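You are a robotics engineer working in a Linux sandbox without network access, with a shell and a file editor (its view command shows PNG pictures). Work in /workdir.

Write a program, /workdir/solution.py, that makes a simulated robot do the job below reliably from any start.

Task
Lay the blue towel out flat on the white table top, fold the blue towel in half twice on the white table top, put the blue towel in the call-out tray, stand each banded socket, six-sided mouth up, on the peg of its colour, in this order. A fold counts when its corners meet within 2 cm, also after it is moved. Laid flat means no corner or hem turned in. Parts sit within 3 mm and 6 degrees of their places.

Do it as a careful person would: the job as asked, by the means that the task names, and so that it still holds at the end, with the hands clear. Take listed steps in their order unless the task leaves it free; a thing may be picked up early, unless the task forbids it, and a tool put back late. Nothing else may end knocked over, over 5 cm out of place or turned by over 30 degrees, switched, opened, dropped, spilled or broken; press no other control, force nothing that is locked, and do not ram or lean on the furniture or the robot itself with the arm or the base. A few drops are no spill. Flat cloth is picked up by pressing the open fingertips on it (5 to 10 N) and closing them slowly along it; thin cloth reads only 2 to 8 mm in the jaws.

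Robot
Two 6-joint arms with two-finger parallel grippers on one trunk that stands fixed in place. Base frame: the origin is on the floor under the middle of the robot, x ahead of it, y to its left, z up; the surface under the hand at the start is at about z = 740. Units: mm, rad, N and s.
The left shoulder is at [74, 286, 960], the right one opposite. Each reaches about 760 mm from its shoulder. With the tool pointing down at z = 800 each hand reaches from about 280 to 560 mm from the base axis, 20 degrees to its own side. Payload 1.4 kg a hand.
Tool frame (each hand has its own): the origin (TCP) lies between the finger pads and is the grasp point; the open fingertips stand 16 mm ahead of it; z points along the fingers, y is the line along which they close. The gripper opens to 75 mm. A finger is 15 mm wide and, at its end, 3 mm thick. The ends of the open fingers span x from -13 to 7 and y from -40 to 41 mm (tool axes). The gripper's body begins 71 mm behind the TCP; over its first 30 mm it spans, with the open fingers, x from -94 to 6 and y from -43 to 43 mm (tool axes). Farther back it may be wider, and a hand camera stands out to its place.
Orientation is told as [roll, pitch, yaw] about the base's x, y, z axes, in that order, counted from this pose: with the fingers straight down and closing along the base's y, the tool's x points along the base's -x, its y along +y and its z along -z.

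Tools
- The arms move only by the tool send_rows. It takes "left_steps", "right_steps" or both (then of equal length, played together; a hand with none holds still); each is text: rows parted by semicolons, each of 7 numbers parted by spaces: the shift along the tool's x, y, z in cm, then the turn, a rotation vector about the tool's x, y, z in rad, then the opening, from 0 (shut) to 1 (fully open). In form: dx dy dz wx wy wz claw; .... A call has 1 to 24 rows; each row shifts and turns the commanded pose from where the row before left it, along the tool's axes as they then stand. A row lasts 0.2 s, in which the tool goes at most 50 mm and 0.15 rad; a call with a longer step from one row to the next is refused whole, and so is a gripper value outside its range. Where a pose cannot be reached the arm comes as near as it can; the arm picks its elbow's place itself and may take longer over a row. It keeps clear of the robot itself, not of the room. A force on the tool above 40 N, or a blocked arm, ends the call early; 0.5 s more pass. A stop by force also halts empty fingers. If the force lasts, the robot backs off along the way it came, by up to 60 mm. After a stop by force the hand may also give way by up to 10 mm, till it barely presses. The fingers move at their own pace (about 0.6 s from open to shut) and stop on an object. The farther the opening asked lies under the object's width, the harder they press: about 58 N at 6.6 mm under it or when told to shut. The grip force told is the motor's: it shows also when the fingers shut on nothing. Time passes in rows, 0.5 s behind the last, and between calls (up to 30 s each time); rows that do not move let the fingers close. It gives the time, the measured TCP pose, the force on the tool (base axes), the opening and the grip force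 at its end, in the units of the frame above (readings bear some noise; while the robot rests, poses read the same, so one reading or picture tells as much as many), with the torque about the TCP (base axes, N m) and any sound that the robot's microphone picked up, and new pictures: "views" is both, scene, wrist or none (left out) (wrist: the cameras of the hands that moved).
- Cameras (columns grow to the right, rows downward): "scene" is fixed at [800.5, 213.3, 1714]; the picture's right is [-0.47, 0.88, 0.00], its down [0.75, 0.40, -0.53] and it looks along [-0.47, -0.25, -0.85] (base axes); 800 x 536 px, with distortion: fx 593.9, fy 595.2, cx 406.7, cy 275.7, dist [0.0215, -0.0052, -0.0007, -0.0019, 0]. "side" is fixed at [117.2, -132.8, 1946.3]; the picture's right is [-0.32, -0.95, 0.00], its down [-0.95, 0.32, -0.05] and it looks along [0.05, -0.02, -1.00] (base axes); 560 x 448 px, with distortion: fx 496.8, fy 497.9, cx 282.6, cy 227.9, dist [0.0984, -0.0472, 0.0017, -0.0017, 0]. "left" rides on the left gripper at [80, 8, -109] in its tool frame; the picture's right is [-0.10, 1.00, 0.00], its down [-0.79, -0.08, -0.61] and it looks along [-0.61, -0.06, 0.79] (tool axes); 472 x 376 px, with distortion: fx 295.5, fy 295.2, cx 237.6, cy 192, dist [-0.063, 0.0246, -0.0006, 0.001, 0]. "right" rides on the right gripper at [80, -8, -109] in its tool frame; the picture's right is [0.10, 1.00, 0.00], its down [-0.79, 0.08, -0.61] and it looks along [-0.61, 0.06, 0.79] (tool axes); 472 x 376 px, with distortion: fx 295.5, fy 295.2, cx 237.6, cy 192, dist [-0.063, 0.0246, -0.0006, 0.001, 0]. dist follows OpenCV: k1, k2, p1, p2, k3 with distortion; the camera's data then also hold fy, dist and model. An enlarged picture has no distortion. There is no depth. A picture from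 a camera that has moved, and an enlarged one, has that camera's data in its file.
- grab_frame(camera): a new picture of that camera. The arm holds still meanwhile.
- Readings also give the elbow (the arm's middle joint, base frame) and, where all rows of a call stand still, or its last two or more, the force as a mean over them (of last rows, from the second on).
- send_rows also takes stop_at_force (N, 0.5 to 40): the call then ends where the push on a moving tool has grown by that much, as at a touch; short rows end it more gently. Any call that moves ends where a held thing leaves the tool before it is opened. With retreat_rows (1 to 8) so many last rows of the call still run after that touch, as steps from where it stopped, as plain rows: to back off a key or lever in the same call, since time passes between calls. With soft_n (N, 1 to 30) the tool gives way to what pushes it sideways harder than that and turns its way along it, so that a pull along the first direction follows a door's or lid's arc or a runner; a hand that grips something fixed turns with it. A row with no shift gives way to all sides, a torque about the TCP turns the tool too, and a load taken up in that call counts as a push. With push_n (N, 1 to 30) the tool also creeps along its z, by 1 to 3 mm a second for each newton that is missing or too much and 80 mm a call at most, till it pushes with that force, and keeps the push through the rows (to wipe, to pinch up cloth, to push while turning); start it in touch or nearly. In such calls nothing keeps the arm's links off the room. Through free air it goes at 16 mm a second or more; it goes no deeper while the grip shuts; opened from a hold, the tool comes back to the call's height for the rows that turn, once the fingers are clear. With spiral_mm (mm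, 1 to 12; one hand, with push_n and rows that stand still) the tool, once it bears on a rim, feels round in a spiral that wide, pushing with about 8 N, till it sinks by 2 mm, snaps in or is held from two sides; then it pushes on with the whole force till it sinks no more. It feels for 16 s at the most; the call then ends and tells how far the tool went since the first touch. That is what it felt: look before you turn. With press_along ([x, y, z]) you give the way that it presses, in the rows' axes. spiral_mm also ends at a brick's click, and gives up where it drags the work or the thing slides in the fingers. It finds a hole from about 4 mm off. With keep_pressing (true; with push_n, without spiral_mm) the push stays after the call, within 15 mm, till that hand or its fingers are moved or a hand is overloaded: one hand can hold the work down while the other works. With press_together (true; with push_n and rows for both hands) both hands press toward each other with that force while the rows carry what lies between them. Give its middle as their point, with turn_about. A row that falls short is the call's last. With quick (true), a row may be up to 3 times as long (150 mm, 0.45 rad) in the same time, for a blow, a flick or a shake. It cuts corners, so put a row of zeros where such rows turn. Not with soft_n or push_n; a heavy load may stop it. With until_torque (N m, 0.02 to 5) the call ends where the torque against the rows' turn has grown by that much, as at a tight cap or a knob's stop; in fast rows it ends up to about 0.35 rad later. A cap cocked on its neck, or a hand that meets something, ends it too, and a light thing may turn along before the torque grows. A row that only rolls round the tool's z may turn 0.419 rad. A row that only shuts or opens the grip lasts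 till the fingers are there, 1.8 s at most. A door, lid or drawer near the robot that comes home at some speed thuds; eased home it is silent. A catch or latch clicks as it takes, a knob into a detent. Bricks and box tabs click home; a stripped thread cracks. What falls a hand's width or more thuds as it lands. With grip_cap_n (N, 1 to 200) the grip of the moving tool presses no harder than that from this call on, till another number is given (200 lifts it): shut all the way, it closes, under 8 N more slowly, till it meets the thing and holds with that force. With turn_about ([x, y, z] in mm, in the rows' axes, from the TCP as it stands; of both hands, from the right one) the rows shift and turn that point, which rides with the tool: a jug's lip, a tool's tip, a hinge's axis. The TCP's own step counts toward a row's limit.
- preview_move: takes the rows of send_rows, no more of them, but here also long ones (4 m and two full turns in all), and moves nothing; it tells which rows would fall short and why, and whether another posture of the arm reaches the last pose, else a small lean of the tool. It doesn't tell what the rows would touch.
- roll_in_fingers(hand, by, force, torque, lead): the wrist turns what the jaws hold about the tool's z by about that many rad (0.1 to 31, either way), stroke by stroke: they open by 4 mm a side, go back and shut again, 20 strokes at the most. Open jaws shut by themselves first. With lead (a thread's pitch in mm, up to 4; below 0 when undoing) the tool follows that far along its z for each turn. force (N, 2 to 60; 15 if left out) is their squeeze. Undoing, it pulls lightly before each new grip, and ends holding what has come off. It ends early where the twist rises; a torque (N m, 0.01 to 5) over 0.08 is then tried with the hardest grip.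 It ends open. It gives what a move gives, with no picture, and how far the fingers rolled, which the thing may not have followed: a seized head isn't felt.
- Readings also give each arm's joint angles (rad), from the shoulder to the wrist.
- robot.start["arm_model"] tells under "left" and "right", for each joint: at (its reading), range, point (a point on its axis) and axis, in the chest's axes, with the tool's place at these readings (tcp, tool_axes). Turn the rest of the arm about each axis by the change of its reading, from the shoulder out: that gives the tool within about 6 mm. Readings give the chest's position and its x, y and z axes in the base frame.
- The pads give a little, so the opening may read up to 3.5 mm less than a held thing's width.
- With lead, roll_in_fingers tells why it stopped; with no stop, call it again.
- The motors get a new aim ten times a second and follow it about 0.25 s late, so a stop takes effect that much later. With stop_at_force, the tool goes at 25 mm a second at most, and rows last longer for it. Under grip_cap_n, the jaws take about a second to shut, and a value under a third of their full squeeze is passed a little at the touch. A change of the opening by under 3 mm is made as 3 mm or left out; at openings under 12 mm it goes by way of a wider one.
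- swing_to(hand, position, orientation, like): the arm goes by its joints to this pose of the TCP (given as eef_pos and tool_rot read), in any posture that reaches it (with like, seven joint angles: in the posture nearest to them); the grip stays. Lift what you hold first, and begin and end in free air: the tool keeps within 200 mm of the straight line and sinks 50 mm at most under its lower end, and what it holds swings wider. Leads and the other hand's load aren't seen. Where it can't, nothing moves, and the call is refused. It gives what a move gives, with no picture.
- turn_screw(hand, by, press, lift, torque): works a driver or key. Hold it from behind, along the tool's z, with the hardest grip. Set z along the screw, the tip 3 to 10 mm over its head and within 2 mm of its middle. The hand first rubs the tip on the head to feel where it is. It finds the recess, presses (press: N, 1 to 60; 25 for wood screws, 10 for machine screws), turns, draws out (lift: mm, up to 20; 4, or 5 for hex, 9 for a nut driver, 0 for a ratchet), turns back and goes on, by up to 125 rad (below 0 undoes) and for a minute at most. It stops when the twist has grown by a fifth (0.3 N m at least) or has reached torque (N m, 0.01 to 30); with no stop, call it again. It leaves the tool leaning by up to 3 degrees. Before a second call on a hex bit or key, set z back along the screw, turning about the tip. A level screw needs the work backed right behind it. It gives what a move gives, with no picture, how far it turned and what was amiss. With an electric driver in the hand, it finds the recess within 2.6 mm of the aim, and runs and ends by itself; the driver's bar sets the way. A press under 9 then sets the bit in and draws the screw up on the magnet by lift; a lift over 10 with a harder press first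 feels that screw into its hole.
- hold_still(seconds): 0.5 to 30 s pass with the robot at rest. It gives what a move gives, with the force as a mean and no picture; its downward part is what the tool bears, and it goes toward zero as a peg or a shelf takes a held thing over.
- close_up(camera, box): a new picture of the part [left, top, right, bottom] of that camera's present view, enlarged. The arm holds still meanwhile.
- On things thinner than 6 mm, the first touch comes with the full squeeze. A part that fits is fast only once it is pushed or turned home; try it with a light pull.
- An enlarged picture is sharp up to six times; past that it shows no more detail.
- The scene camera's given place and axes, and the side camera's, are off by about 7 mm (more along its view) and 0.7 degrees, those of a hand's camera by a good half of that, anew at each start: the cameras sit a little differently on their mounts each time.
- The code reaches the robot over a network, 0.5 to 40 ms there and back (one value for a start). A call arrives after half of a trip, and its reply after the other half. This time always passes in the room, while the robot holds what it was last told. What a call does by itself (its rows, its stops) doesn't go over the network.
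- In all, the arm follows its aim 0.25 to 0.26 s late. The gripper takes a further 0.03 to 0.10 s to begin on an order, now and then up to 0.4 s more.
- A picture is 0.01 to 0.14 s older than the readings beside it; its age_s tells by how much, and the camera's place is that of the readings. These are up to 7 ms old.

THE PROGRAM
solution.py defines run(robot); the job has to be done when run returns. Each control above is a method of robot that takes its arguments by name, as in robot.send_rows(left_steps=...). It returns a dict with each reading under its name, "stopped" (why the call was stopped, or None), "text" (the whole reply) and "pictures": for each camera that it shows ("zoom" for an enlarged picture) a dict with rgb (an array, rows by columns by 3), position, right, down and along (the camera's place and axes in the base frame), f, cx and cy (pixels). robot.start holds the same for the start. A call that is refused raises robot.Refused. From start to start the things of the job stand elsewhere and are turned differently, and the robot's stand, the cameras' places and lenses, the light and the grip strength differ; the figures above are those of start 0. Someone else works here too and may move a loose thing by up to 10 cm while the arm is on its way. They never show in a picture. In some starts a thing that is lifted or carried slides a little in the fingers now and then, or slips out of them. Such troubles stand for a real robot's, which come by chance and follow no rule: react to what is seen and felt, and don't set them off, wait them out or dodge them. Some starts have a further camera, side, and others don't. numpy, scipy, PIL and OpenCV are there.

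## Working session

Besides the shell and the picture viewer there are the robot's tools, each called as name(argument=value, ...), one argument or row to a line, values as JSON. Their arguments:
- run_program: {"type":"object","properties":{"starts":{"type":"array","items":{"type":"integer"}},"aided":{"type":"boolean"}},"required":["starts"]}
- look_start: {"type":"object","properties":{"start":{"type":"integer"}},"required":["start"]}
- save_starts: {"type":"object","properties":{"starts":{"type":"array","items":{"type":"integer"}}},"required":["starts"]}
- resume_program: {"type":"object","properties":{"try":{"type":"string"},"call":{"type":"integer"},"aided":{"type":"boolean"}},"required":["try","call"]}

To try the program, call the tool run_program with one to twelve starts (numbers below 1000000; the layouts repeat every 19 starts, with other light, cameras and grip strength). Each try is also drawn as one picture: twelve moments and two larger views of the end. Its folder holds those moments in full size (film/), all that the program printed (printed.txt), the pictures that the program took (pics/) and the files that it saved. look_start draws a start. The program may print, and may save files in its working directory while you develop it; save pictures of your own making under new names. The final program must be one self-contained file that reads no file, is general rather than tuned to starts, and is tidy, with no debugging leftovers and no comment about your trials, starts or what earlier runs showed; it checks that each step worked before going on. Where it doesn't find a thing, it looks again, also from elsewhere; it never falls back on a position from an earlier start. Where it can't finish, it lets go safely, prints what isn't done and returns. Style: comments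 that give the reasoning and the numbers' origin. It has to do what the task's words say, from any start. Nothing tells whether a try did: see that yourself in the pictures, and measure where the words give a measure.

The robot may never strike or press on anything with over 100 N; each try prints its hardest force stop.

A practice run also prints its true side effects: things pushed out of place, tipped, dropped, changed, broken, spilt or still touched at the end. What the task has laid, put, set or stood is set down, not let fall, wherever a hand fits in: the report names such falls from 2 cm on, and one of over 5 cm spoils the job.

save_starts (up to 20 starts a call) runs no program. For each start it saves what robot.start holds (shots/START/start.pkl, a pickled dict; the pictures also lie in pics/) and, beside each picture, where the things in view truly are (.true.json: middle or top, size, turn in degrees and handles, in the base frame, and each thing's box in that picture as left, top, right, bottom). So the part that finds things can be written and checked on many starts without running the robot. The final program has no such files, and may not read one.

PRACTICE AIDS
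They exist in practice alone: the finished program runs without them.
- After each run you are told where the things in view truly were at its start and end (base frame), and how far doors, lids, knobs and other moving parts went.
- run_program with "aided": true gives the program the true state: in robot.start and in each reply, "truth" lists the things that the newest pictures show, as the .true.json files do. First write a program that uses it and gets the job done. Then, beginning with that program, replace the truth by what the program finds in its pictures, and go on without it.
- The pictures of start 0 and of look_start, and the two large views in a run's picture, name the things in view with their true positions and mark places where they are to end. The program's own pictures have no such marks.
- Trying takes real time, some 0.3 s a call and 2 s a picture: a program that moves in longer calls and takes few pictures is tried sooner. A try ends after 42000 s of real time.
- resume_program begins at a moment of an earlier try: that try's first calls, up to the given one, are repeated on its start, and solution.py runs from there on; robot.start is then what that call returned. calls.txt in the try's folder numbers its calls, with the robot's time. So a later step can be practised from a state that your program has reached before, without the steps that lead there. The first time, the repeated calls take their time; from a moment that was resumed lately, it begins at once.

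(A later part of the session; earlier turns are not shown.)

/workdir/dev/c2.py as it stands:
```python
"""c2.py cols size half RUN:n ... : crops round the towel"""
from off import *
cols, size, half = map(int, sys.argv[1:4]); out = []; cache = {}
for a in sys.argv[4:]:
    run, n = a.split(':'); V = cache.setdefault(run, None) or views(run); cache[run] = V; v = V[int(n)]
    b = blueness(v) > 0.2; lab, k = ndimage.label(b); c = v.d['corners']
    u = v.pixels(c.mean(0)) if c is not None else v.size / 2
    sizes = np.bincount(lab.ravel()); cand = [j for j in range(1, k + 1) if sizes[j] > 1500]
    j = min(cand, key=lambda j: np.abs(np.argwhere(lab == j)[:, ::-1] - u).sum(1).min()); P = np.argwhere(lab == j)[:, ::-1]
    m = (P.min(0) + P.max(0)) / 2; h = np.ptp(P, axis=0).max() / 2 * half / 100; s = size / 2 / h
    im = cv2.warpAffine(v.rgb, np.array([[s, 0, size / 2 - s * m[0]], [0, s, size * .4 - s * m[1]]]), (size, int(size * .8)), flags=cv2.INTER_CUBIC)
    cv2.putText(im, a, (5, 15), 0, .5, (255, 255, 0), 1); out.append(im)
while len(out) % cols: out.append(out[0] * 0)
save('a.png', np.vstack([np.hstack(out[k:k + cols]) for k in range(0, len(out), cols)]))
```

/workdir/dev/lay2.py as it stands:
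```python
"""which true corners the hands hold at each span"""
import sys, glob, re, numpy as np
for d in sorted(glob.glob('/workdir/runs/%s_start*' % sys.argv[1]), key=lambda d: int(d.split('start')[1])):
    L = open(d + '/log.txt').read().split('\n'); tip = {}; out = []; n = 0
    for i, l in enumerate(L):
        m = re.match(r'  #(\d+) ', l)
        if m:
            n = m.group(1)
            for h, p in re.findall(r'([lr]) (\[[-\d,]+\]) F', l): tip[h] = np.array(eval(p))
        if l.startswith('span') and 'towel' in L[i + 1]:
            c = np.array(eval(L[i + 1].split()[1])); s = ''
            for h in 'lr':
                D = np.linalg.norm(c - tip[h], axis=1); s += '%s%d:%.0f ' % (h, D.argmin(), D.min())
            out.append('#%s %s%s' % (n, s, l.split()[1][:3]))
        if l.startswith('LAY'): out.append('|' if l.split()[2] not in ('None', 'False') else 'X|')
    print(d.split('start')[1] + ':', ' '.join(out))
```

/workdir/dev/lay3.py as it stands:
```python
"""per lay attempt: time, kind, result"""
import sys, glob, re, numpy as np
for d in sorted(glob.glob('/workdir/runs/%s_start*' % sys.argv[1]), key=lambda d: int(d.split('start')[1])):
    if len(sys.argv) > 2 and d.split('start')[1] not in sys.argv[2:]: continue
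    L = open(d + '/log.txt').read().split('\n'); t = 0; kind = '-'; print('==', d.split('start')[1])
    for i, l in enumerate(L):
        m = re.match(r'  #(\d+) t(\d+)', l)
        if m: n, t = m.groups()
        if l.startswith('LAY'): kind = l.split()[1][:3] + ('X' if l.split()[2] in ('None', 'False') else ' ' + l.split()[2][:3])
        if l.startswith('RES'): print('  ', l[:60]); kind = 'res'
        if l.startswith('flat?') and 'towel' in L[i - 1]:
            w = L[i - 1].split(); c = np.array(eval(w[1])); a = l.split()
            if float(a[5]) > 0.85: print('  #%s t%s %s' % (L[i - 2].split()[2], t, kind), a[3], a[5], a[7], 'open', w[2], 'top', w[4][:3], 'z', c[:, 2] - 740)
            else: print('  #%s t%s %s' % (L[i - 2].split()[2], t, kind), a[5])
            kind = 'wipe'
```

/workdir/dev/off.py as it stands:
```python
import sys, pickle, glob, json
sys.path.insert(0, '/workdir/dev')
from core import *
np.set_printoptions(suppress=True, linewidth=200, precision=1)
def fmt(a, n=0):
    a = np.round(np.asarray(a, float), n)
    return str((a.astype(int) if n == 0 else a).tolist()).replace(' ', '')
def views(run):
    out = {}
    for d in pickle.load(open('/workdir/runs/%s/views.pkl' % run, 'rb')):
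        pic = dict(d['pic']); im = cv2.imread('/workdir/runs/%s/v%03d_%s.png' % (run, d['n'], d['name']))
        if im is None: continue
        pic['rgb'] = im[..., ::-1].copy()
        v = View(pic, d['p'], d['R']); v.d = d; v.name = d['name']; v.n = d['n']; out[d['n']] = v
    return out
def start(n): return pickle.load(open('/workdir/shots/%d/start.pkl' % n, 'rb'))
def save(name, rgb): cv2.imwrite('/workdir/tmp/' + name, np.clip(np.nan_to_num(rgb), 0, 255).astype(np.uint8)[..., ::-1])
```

```bash
cd /workdir/dev && python3 lay3.py 078 7 10 11 12 16 17 | sed 's/open //; s/ top / /' | cut -c1-100; python3 lay2.py 078 | cut -c1-420
```

```text
== 7
  #60 t82 - 0.187
  #110 t205 outX 0.278
  #172 t326 out 376 0.632
  #199 t384 inw 395 [-3,3,2,1] 1.005 [1,3,2,0] 1.0 746 z [5 3 1 1]
   RES flat   t384 #199 1.0 d01 296 d23 294 d03 432 d12 43
   RES state1 t436 #224 0.51 d01 8 d23 9 d03 435 d12 435 d
   RES state2 t509 #257 0.26 d01 11 d23 70 d03 65 d12 13 d
   RES state3 t548 #283 0.26 d01 25 d23 34 d03 41 d12 15 d
   RES end t857 cpu 139 wall 1952
== 10
  #60 t86 - 0.184
  #104 t199 outX 0.507
  #160 t305 out 387 0.625
  #187 t356 inw 391 [6,11,-2,5] 0.948 [5,2,6,5] 0.95 760 z [7 2 1 1]
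  #205 t385 wipe [0,3,-1,-2] 1.006 [2,0,6,5] 1.0 747 z [7 1 1 1]
   RES flat   t385 #205 1.0 d01 294 d23 294 d03 426 d12 43
   RES state1 t431 #230 0.52 d01 8 d23 14 d03 428 d12 437 
   RES state2 t508 #264 0.28 d01 118 d23 183 d03 25 d12 13
  #268 t508 res 0.266
  #331 t612 outX 0.303
  #389 t710 outX 0.555
  #415 t765 outX 0.547
  #478 t870 outX 0.469
  #482 t878 outX 0.469
  #539 t982 out 370 0.610
  #566 t1036 inw 386 [-3,5,0,13] 0.978 [3,4,6,7] 0.98 754 z [6 5 1 1]
  #578 t1056 wipe [-3,4,-1,13] 0.979 [3,4,7,7] 0.98 754 z [6 5 1 1]
  #603 t1107 inw 382 [-5,2,1,-1] 1.005 [2,5,7,5] 1.0 749 z [6 5 1 1]
   RES flat   t1107 #603 1.0 d01 291 d23 291 d03 432 d12 4
   RES state1 t1152 #628 0.51 d01 13 d23 3 d03 431 d12 426
   RES state2 t1229 #662 0.26 d01 51 d23 65 d03 61 d12 68 
  #666 t1229 res 0.252
  #721 t1328 outX 0.592
   RES end t1398 cpu 126 wall 3276
== 11
  #53 t71 - 0.240
  #164 t310 out 399 0.569
  #192 t365 inw 388 [-2,4,7,3] 0.988 [4,2,6,1] 0.98 747 z [1 1 1 1]
   RES flat   t365 #192 0.98 d01 290 d23 291 d03 425 d12 4
   RES state1 t406 #217 0.5 d01 9 d23 12 d03 432 d12 433 d
   RES state2 t511 #251 0.27 d01 10 d23 17 d03 23 d12 22 d
   RES state3 t558 #278 0.27 d01 14 d23 21 d03 24 d12 19 d
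   RES end t924 cpu 222 wall 2202
== 12
  #53 t71 - 0.186
  #117 t201 outX 0.535
  #125 t223 outX 0.535
  #175 t317 outX 0.321
  #234 t427 out 383 0.608
  #262 t482 inw 392 [1,32,-2,2] 0.951 [1,2,1,21] 0.94 758 z [1 1 3 2]
  #286 t525 out 394 0.635
  #314 t584 inw 374 [7,18,0,2] 0.967 [15,4,3,1] 0.96 757 z [ 1 17  1  1]
  #332 t614 wipe [-2,1,0,-1] 1.008 [14,2,3,1] 1.0 757 z [ 1 17  1  1]
  #365 t662 outX [6,5,-3,10] 0.983 [16,5,3,2] 0.97 757 z [ 1 16  1  1]
  #423 t770 out 369 0.674
  #449 t827 inw 389 [-3,24,0,-2] 0.975 [1,3,4,17] 0.97 757 z [1 1 3 2]
  #474 t872 out 393 0.630
  #502 t927 inw 377 [4,21,-2,1] 0.963 [12,2,4,2] 0.96 761 z [ 1 21  1  1]
  #520 t956 wipe [-2,2,-2,0] 1.005 [12,2,4,2] 1.0 761 z [ 1 21  1  1]
  #543 t1007 outX 0.242
  #606 t1127 out 381 0.534
  #662 t1233 out 360 0.581
  #691 t1299 inw 372 [2,49,1,22] 0.896 [17,4,9,3] 0.89 758 z [ 1 17  1  1]
  #717 t1351 out 372 0.629
   RES end t1402 cpu 92 wall 3190
== 16
  #70 t136 - 0.200
  #111 t210 outX 0.351
  #148 t287 outX 0.284
  #225 t405 outX 0.463
  #289 t524 out 341 0.634
  #317 t578 inw 383 [-3,2,4,4] 0.997 [1,15,2,6] 1.0 758 z [18  1  3 10]
  #335 t608 wipe [-2,1,4,3] 0.999 [1,15,2,6] 0.99 758 z [18  1  3 10]
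  #360 t654 out 380 0.628
  #387 t704 inw 392 [-3,0,-2,0] 1.013 [1,2,8,1] 1.0 754 z [ 1 14  1  1]
  #411 t756 out 404 0.634
  #439 t816 inw 378 0.842
  #467 t872 out 403 0.566
  #508 t949 outX [32,5,0,79] 0.862 [6,4,6,7] 0.87 770 z [ 1 14  1 16]
  #535 t1000 out 384 0.570
  #563 t1055 inw 400 [4,37,1,6] 0.912 [1,8,2,1] 0.91 760 z [4 8 3 5]
  #581 t1085 wipe [3,30,0,3] 0.938 [1,8,2,1] 0.94 757 z [4 4 5 5]
  #605 t1133 out 395 0.493
  #708 t1298 out 315 0.630
   RES end t1361 cpu 104 wall 3041
== 17
  #86 t162 - 0.187
  #156 t285 out 393 0.489
  #214 t395 outX 0.549
  #262 t483 outX 0.387
  #326 t609 out 369 0.588
  #354 t680 inw 393 [-2,3,7,-2] 0.998 [1,2,11,3] 1.0 753 z [ 1 13  3  2]
  #378 t738 out 404 0.619
  #404 t802 inw 379 [-1,21,0,2] 0.971 [1,21,3,2] 0.97 761 z [1 1 4 1]
  #422 t830 wipe [-2,3,0,3] 0.998 [1,15,3,1] 1.0 746 z [1 1 4 1]
  #446 t884 out 394 0.632
  #472 t939 inw 405 [0,1,-1,-1] 1.005 [2,3,11,2] 1.0 752 z [ 1 12  1  2]
  #496 t988 out 396 0.628
  #555 t1107 out 365 0.586
  #581 t1163 inw 378 [10,3,0,0] 0.987 [2,0,12,4] 0.98 754 z [ 1 14  3  5]
  #607 t1212 out 394 0.624
  #642 t1288 inw 377 [13,43,-1,10] 0.878 [3,12,4,2] 0.88 767 z [1 1 1 1]
  #660 t1318 wipe [5,35,-1,6] 0.909 [0,8,4,2] 0.91 761 z [ 1 10  2  1]
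   RES end t1378 cpu 94 wall 3078
0: #114 l0:25 r2:73 413 #139 l0:20 r3:18 361 | #166 l1:26 r2:18 368 | #190 l0:29 r3:23 393 | #216 l0:31 r3:18 400 | #241 l1:29 r2:18 382 | #287 l1:20 r2:36 390 | #367 l0:24 r2:31 415 #386 l0:25 r3:25 376 | #412 l1:18 r2:9 395 | #456 l1:26 r2:25 393 | #524 l1:26 r2:15 399 | #550 l0:21 r3:19 401 | #675 l3:26 r1:38 459 #694 l3:26 r0:23 398 | #732 l3:23 r1:18 457 #751 l3:19 r0:22 391 |
1: #132 l0:46 r2:28 421 #157 l0:41 r3:16 373 | #184 l0:28 r2:24 429 | X| #292 l2:24 r0:33 427 #317 l2:17 r1:20 373 | #389 l2:23 r1:37 408 X| #439 l0:27 r2:37 394 X| #483 l2:31 r0:25 439 #509 l2:28 r1:16 381 | #535 l3:21 r0:17 399 | #561 l3:28 r0:21 392 | #587 l2:22 r1:19 394 |
2: X| #254 l1:34 r3:72 444 #280 l1:34 r2:19 392 | #304 l0:29 r3:23 394 |
3: #101 l2:28 r0:141 357 #120 l2:27 r1:25 379 | #174 l3:22 r1:24 397 X| X| #224 l2:27 r0:29 457 X| #270 l0:51 r2:36 396 X| #329 l2:28 r0:54 424 #354 l2:27 r1:60 386 | #394 l2:28 r0:19 460 #413 l2:29 r1:19 413 #433 l2:28 r0:65 428 #458 l2:33 r1:23 392 | #482 l3:45 r0:27 382 | #509 l3:57 r0:25 389 | #566 l3:43 r0:86 348 #585 l3:59 r1:24 401 | #634 l0:30 r2:47 433 #659 l0:26 r3:28 392 | #714 l0:38 r2:21 453 #739 l0:35 r
4: #98 l1:84 r2:88 408 #125 l1:83 r3:28 506 #151 l1:83 r2:20 417 X| #199 l3:35 r1:31 421 #224 l3:30 r0:19 407 #252 l3:30 r1:49 463 X| X| #311 l2:35 r0:25 440 X| #361 l0:43 r2:75 413 #386 l0:36 r3:46 381 | #424 l0:24 r2:21 444 #458 l0:19 r3:26 352 | #486 l0:14 r2:21 464 | #525 l3:25 r1:22 451 #550 l3:27 r0:33 352 | #576 l2:18 r1:20 400 | #604 l2:17 r1:10 392 | #629 l0:423 r0:24 Non X| #684 l1:2 r3:72 384 #704 l1:6 r2:
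5: X| X| X| X| X| X| X| X| X| X| X| X| X| X| X| X| X| X| X| X| X| X| X| X| X| X| X| X| X| X| X| X| X| X| X| X| X| X| X| X| X| X| X| X| X| X| X| X| X| X| X| X| X| X| X| X| X| X| X| X| X| X| X| X| X| X| X| X| X| X| X| X| X| X| X| X| X| X| X| X| X| X| X| X| X| X| X| X| X| X| X| X| X| X| X| X| X| X| X| X| X| X| X| X| X| X| X| X| X| X| X| X| X| X| X| X| X| X| X| X| X| X| X| X| X| X|
7: #96 l2:24 r0:170 350 X| #138 l0:19 r2:26 420 #163 l0:17 r3:27 376 | #189 l1:26 r2:25 395 |
10: #90 l2:17 r0:65 383 X| #132 l0:20 r2:21 416 #151 l0:19 r3:28 387 | #177 l1:38 r2:24 391 | #317 l2:17 r0:106 338 X| #375 l0:46 r2:80 384 X| X| #459 l2:24 r0:17 418 X| X| #511 l1:25 r3:11 391 #530 l1:24 r2:26 370 | #556 l0:31 r3:24 386 | #593 l0:45 r3:22 382 | #707 l3:20 r1:142 365 X| #752 l3:107 r1:107 309 |
11: #81 l0:19 r2:80 420 #106 l0:16 r3:17 404 #135 l0:14 r2:28 500 #155 l0:15 r3:24 399 | #181 l1:28 r2:23 388 |
12: #103 l0:24 r3:71 302 X| X| #156 l3:28 r1:42 436 X| #205 l1:35 r3:35 432 #225 l1:31 r2:21 383 | #251 l0:25 r3:29 392 | #277 l0:32 r3:29 394 | #303 l1:8 r2:24 374 | X| #394 l1:33 r3:16 442 #414 l1:21 r2:18 369 | #438 l0:30 r3:30 389 | #465 l0:31 r3:28 393 | #491 l1:23 r2:25 377 | X| #578 l0:31 r2:85 414 #597 l0:30 r3:18 381 | #634 l0:36 r2:35 468 #653 l0:31 r3:29 360 | #680 l1:17 r2:28 372 | #708 l1:16 r2:27 372 | 
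16: #97 l0:28 r2:85 394 X| X| X| #255 l3:32 r1:43 415 #280 l3:31 r0:15 341 | #306 l2:23 r1:24 383 | #351 l2:25 r1:21 380 | #376 l3:26 r0:27 392 | #402 l3:23 r0:19 404 | #428 l2:21 r1:21 378 | #458 l2:21 r1:38 403 | #494 l3:98 r0:25 378 X| #526 l3:16 r0:21 384 | #552 l2:21 r1:33 400 | #596 l2:31 r1:29 395 | #679 l1:6 r3:41 417 #699 l1:5 r2:45 315 | #723 l0:27 r3:24 393 |
17: #128 l1:32 r3:29 422 #147 l1:28 r2:21 393 | #195 l2:22 r0:107 420 X| #243 l0:34 r2:32 427 X| #292 l2:48 r0:47 407 #317 l2:46 r1:30 369 | #343 l3:23 r0:24 393 | #369 l3:26 r0:25 404 | #393 l2:31 r1:18 379 | #437 l2:30 r1:14 394 | #461 l3:26 r0:23 405 | #487 l3:27 r0:28 396 | #527 l2:32 r0:68 408 #546 l2:25 r1:19 365 | #570 l3:35 r0:29 378 | #598 l3:21 r0:23 394 | #631 l2:28 r1:27 377 | #678 l2:29 r1:28 381 |
```

```bash
cd /workdir && sed -n 84,92p runs/078_start5/calls.txt | cut -c1-330; sed -n 165,186p runs/078_start5/calls.txt | cut -c1-200; grep -n "stopped in" runs/078_start5/log.txt | cut -c1-150; cat dev/mock.py
```

```text
84 161.3 s send_rows
85 162.9 s send_rows
86 192.8 s send_rows
87 198.2 s send_rows
88 201.7 s send_rows
89 202.4 s send_rows
90 203.2 s send_rows
91 207.6 s send_rows
92 208.8 s send_rows
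165 430.0 s send_rows
166 430.7 s send_rows
167 431.7 s send_rows
168 432.7 s send_rows
169 435.8 s send_rows
170 436.8 s send_rows
171 437.8 s send_rows
172 438.7 s send_rows
173 439.4 s send_rows
174 440.1 s send_rows
175 440.9 s send_rows
176 442.0 s send_rows
177 442.8 s send_rows
178 442.8 s close_up
179 442.8 s close_up
180 445.0 s send_rows
181 445.7 s send_rows
182 446.4 s send_rows
183 447.2 s send_rows
184 447.9 s send_rows
185 448.6 s send_rows
186 449.4 s send_rows
34:  #69 t127 r11 r [415,-322,749] F[0,1,4] o19.3 g3 stopped in row 5 (right hand): the held thing left the tool; the commanded pose is now the measur
51:  #91 t208 r24 r [361,-223,748] F[2,0,2] o3.7 g10 stopped in row 20 (right hand): the force on the tool passed its limit at 149 N (the readings are
80:  #126 t316 r24 r [369,-220,757] F[2,0,3] o4.4 g50 stopped in row 20 (right hand): the force on the tool passed its limit at 53 N (the readings are
115:  #167 t432 r2 r [235,-298,1611] F[0,0,0] o42.6 g0 stopped in row 2 (right hand): the force on the tool passed its limit at 40 N (the readings are
116:  #168 t433 r7 r [224,-281,1632] F[0,-1,0] o48.5 g0 stopped in row 3 (right hand): the force on the tool passed its limit at 40 N (the readings ar
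504:  #492 t676 r13 r [265,-703,1339] F[1,-11,16] o75.0 g0 stopped in row 2 (right hand): the force on the tool passed its limit at 40 N (the readings
564:  #542 t713 r13 r [280,-708,1337] F[1,-6,10] o75.0 g0 stopped in row 2 (right hand): the force on the tool passed its limit at 40 N (the readings 
576:  #552 t721 r13 r [279,-705,1344] F[2,-17,20] o75.0 g0 stopped in row 2 (right hand): the force on the tool passed its limit at 40 N (the readings
601:  #573 t737 r13 r [282,-706,1353] F[2,-11,14] o75.0 g0 stopped in row 2 (right hand): the force on the tool passed its limit at 40 N (the readings
602:  #574 t738 r14 r [276,-716,1345] F[1,-7,7] o75.0 g0 stopped in row 2 (right hand): the force on the tool passed its limit at 40 N (the readings a
771:  #715 t841 r14 r [275,-715,1355] F[1,-15,18] o75.0 g0 stopped in row 2 (right hand): the force on the tool passed its limit at 40 N (the readings
772:  #716 t842 r14 r [275,-709,1361] F[2,-15,18] o75.0 g0 stopped in row 2 (right hand): the force on the tool passed its limit at 40 N (the readings
780:  #722 t848 r15 r [268,-721,1356] F[1,-10,13] o75.0 g0 stopped in row 3 (right hand): the force on the tool passed its limit at 40 N (the readings
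1068:  #962 t1026 r14 r [267,-715,1365] F[2,-13,17] o75.0 g0 stopped in row 2 (right hand): the force on the tool passed its limit at 40 N (the readin
"""Kinematic mock: exercises the towel's code paths and checks reach, for any saved start."""
from off import *
import core, time, builtins
LOG = []
core.fmt = fmt; core.Q = {}
for n in ('check_sockets', 'check_one', 'check_held', 'snap', 'true_corners', 'fold_data'): setattr(core, n, lambda *a: None)
core.print = lambda *a, **k: LOG.append(' '.join(map(str, a)))
class Refused(Exception): pass
class Robot:
    Refused = Refused
    def __init__(s, n): s.start = start(n); s.r = {k: v for k, v in s.start.items() if k != 'pictures'}; s.r['stopped'] = None; s.notes = []
    def hold_still(s, seconds): s.r['clock'] += seconds + .8; return dict(s.r)
    def send_rows(s, **a):
        paths = {}
        for h in HANDS:
            if h + '_steps' not in a: continue
            p, R = s.rig.arms[h].read(s.r); rows = np.array([[float(v) for v in r.split()] for r in a[h + '_steps'].split(';')])
            assert np.linalg.norm(rows[:, :3], axis=1).max() <= 5 and np.linalg.norm(rows[:, 3:6], axis=1).max() <= .15 and len(rows) <= 24
            paths[h] = []
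            for r in rows: p = p + R @ r[:3] * 10; R = R @ rot(r[3:6]); paths[h].append((p + R @ FINGER_END, R))
            if 'push_n' in a and abs((R @ a['press_along'])[2]) > .9: p = p + UP * (TABLE_Z + 2 - (p + R @ FINGER_END)[2])
            s.r[h + '_eef_pos'] = p; s.r[h + '_tool_rot'] = Rotation.from_matrix(R @ FINGERS_DOWN).as_euler('xyz'); s.r[h + '_opening'] = max(rows[-1, 6] * 75, 3)
        for i in range(len(rows)):
            gap = s.rig.arm_gap({h: paths[h][i] for h in paths})
            room = min(s.rig.room(h, *paths[h][i]) for h in paths)
            if gap < 45 or room < 0.015:
                import traceback
                s.notes.append('%s gap %.0f room %.2f %s' % ([f.name + ':' + f.line[:38] for f in traceback.extract_stack() if f.name not in ('send_rows', 'call', 'send', 'move', 'carry', 'go', 'shift')][-1], gap, room, ''.join(h[0] + fmt(paths[h][i][0]) for h in paths if s.rig.room(h, *paths[h][i]) == room))); break
        s.r['clock'] += .2 * len(rows) + .7
        return dict(s.r)
def things(n): return {t['name'] + ('_bay' if 'top' in t and 'tray' in t['name'] else ''): t for f in glob.glob('/workdir/shots/%d/pics/*.true.json' % n) for t in json.load(open(f))['things']}
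def setup(n):
    robot = Robot(n); rig = robot.rig = Rig(robot); T = things(n); bay = T['call-out tray_bay']; yaw = np.radians(bay['yaw'] + 90)
    shop = Shop.__new__(Shop); shop.rig = rig; shop.rail = Rail(*(np.array(bay['top']) - rot([0, 0, yaw]) @ BAY_CENTRE)[:2], yaw); rig.ground = shop.ground; shop.bay_filling = 0
    top = T['white table top']; shop.edge = TableEdge.__new__(TableEdge); shop.edge.inward = toward(np.radians(top['yaw'] - 90)); shop.edge.inward *= np.sign(shop.edge.inward[0])
    shop.edge.point = np.array(top['top']) - 335 * shop.edge.inward
    shop.sockets = {COLOURS.index(k.split()[0]): np.array(t['centre']) for k, t in T.items() if 'socket' in k}
    shop.follow_tray = lambda: None; rig.poly = None; rig.T = T
    def look(name, points=None):
        rig.steady(name); v = rig.outlook(name); im = np.full(v.rgb.shape, 200, np.uint8); poly = rig.poly
        ring = np.vstack([np.linspace(a, b, 30) for a, b in zip(poly, np.roll(poly, -1, 0))])
        if name in HANDS: ring = ring[(ring - v.p) @ v.R[:, 2] > 20]
        if len(ring) > 3: cv2.fillPoly(im, [np.int32(np.clip(v.pixels(ring), -3000, 3000) * 16)], (50, 80, 190), cv2.LINE_AA, 4)
        return View(dict(v.picture, rgb=im), v.p, v.R)
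    rig.look = rig.look_at = look
    return robot, rig, shop
def rect(o, a, b): return at_height(np.array([o, o + a, o + a + b, o + b]), CLOTH_Z)
if __name__ == '__main__':
  for n in map(int, sys.argv[1:]):
    t0 = time.time(); robot, rig, shop = setup(n); out = []
    c = np.array(rig.T['blue towel']['corners']); rig.poly = at_height(cv2.boxPoints(cv2.minAreaRect(np.float32(c[:, :2]))), CLOTH_Z); first = rig.poly
    class S:
        survey = lambda s, w: None
        def clear(s, test):
            s.k = [k for k, p in shop.sockets.items() if test(p, 0)]; m = Sockets(shop); m.sights = [type('F', (), dict(clutter=lambda s, p: np.zeros(len(p))))()]
            for k in shop.sockets: m.mouths[k] = UP
            for k in s.k:
                p = m.plan(k, lambda spot: not test(spot, 15)); out.append('%s%s' % (COLOURS[k][:3], '+%.0f' % dist(p[1][0], m.places[k]) if p else 'X'))
                if p: m.places[k] = p[1][0]
    rig.park(); clear_lane(shop, S()); lane = shop.lane; t1 = time.time()
    t = Towel(shop); out.append('plan %.0fs' % (time.time() - t1))
    core.lowest_point = lambda views, held, c: held - 490 * UP
    def step(name, f):
        c = rig.reply['clock']; r = f(); out.append('%s%s %.0f' % (name, '' if r is not None and r is not False else ' FAIL', rig.reply['clock'] - c)); return r
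    step('any', lambda: t.take_any_corner(t.survey())) or (t.put_down(), setattr(rig, 'poly', rect(lane.place(50, 30), 350 * lane.side, 150 * lane.out)), step('any', lambda: t.take_any_corner(t.survey())))
    step('low', t.take_lowest_corner)
    t.stretch = lambda: 480 if len(out) < 99 and not hasattr(t, 'second') else 394
    def fhe(other, e):
        t.second = 1; h = rig.tip('left'); rig.poly = np.array([at_height(h, CLOTH_Z), lane.place(40, 500), lane.place(270, 360)]); return t.survey(park=False)[0], lane.place(270, 360)
    t.free_hem_end = fhe
    step('hem', t.take_long_hem); step('out', lambda: t.lay_outward(394))
    rig.poly = rect(lane.place(20, 0), 432 * lane.side, 250 * lane.out); o = t.survey()[0]; ends = [o.extreme(-lane.out + w * lane.side) for w in (-1, 1)]
    g = [t.plan_pinch(o, h, e, heading(ends[1] - ends[0])) for h, e in zip(HANDS, ends)]
    step('near', lambda: all(g) and t.pinch_corners({h: (e, *x[1:]) for h, e, x in zip(HANDS, ends, g)}) and t.hang(DROP + 70, True)); step('in', lambda: t.lay_inward(394))
    rig.poly = rect(lane.place(max(lane.depth - 380, 0), 0), 432 * lane.side, 294 * lane.out); o = t.survey()[0]; ends = [o.extreme(-lane.out + w * lane.side) for w in (-1, 1)]
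    step('wipe', lambda: t.smooth_near_hem(o, ends) or True)
    def after(name, poly):
        f = getattr(t, name)
        def g(o): r = step(name[-6:], lambda: f(o)); rig.poly = poly(); assert r, out; return r
        setattr(t, name, g)
    after('fold_lengthwise', lambda: rect(lane.place(27, 0), 432 * lane.side, 147 * lane.out))
    def packet(): return packet_at(*t.packet_place())
    after('fold_across', packet)
    after('put_in_tray', lambda: rect(shop.rail.place(BAY_CENTRE + [-73, -108, 0]), 216 * shop.rail.R[:, 1], 147 * shop.rail.R[:, 0]))
    try: t.fold_into_tray()
    except AssertionError: out.append('STOP')
    rig.jaws['left'] = 0; rig.go('left', lane.place(100, 50, 300), aim(0)); t.put_down(); let_go_safely(rig)
    print(n, ' | '.join(out[-4:]), [l for l in LOG if l.startswith(('packet', 'into'))][-2:], '\n    ', sorted(set(robot.notes)), '%.0fs' % (time.time() - t0), flush=True)
```

```bash
cd /workdir && for a in "2 304" "12 251" "0 412" "7 189" "11 181"; do set -- $a; echo "== $1"; grep -A16 "^  #$2 " runs/078_start$1/log.txt | grep -v "^span\|towel\|survey\|LAY" | cut -c1-125 | sed -n 2,8p; done
```

```text
== 2
  #306 t580 r24 l [386,-13,825] F[3,-4,2] o2.3 g56 | r [380,-409,822] F[6,-3,-2] o2.8 g10 
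  #307 t581 r3 l [326,-14,792] F[3,-4,-1] o2.3 g56 | r [321,-408,791] F[4,-2,-1] o2.8 g10 
  #308 t582 r4 l [333,-14,756] F[-5,3,7] o2.3 g56 | r [333,-410,752] F[-2,1,3] o3.0 g12 
  #309 t584 r8 l [331,-12,756] F[0,-2,6] o2.3 g56 | r [333,-410,744] F[0,0,3] o3.0 g11 
  #310 t588 r16 l [264,0,747] F[2,-1,0] o55.7 g0 | r [268,-416,744] F[4,0,5] o55.9 g0 
  #311 t589 r3 l [284,1,807] F[-2,1,-1] o55.7 g0 | r [285,-418,801] F[0,0,-2] o55.9 g0 
  #312 t595 r24 l [183,493,932] F[2,4,2] o74.5 g0 | r [112,-542,934] F[0,2,-2] o75.0 g0 
== 12
  #253 t466 r24 l [381,-10,823] F[-1,-2,1] o2.2 g60 | r [382,-416,823] F[3,1,0] o2.3 g60 
  #254 t467 r3 l [322,-10,791] F[5,-8,-2] o2.2 g60 | r [324,-417,792] F[3,0,-1] o2.3 g60 
  #255 t468 r4 l [331,-8,751] F[-3,2,2] o2.2 g60 | r [334,-412,750] F[-1,1,2] o2.3 g60 
  #256 t470 r8 l [331,-8,744] F[-1,1,5] o2.2 g60 | r [335,-412,742] F[0,2,2] o2.3 g60 
  #257 t474 r16 l [271,2,746] F[4,-5,8] o55.6 g0 | r [269,-419,741] F[4,2,5] o56.2 g0 
  #258 t475 r3 l [286,10,801] F[-1,0,-3] o55.9 g0 | r [286,-426,798] F[1,0,-2] o56.2 g0 
  #259 t481 r24 l [181,496,935] F[-1,-3,-2] o74.9 g0 | r [110,-543,933] F[0,-1,-1] o75.0 g0 
== 0
  #414 t781 r24 l [381,-139,822] F[-1,-1,1] o2.1 g58 | r [394,-549,821] F[-5,6,0] o2.7 g8 
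  #415 t782 r3 l [322,-142,790] F[-4,7,0] o2.1 g58 | r [336,-552,791] F[4,-1,-2] o2.7 g8 
  #416 t784 r4 l [333,-142,749] F[-5,7,2] o2.4 g58 | r [355,-549,751] F[-1,2,1] o2.7 g8 
  #417 t786 r8 l [332,-142,744] F[3,-5,6] o2.1 g58 | r [354,-548,745] F[-2,4,4] o2.7 g8 
  #418 t790 r16 l [267,-144,743] F[6,-8,5] o56.4 g0 | r [293,-561,744] F[4,1,6] o55.8 g0 
  #419 t791 r3 l [282,-135,800] F[-5,9,0] o56.4 g0 | r [312,-567,797] F[0,1,-1] o55.8 g0 
  #420 t796 r24 l [169,510,941] F[2,2,1] o74.4 g0 | r [52,-561,951] F[0,2,-1] o75.0 g0 
== 7
  #191 t369 r24 l [290,-195,797] F[-2,3,1] o2.3 g54 | r [249,-602,794] F[2,-2,-1] o2.3 g54 
  #192 t370 r4 l [296,-189,748] F[-2,5,1] o2.3 g55 | r [257,-594,747] F[-2,4,2] o2.3 g54 
  #193 t372 r8 l [297,-189,747] F[-1,-1,5] o2.3 g54 | r [257,-594,746] F[-1,2,7] o2.3 g54 
  #194 t376 r16 l [235,-180,747] F[4,-7,6] o55.7 g0 | r [190,-592,747] F[4,0,7] o56.0 g0 
  #195 t377 r3 l [250,-165,798] F[-3,8,1] o55.7 g0 | r [207,-605,801] F[0,-1,-3] o56.3 g0 
  #196 t382 r24 l [225,485,943] F[-1,-2,-1] o74.8 g0 | r [55,-559,950] F[0,-1,-1] o75.1 g0 
  #197 t384 r6 l [57,559,955] F[0,-5,-2] o74.8 g0 | r [55,-560,950] F[0,0,-1] o75.1 g0 
== 11
  #183 t349 r24 l [380,-12,822] F[-5,4,1] o2.2 g54 | r [380,-410,821] F[3,2,0] o2.2 g54 
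  #184 t350 r3 l [321,-14,792] F[3,-6,-1] o2.2 g54 | r [321,-409,791] F[-1,3,0] o2.2 g54 
  #185 t351 r4 l [332,-12,750] F[-4,4,2] o2.2 g54 | r [334,-405,751] F[-3,1,2] o2.2 g54 
  #186 t353 r8 l [333,-12,745] F[-2,0,5] o2.2 g54 | r [335,-406,743] F[0,4,2] o2.2 g54 
  #187 t357 r16 l [268,3,745] F[4,-4,7] o55.4 g0 | r [276,-416,740] F[4,1,4] o55.7 g0 
  #188 t358 r3 l [283,8,801] F[-1,0,-3] o55.7 g0 | r [293,-423,795] F[-2,-1,-2] o55.7 g0 
  #189 t363 r24 l [186,494,935] F[0,0,0] o74.6 g0 | r [111,-544,932] F[-1,3,-2] o74.8 g0 
```

```bash
cd /workdir/dev && python3 c2.py 4 400 110 078_start2:314 078_start12:261 078_start0:422 078_start0:466 078_start2:315 078_start12:262 078_start0:423 078_start0:467 2>&1 | tail -3
```

```text
(no output)
```

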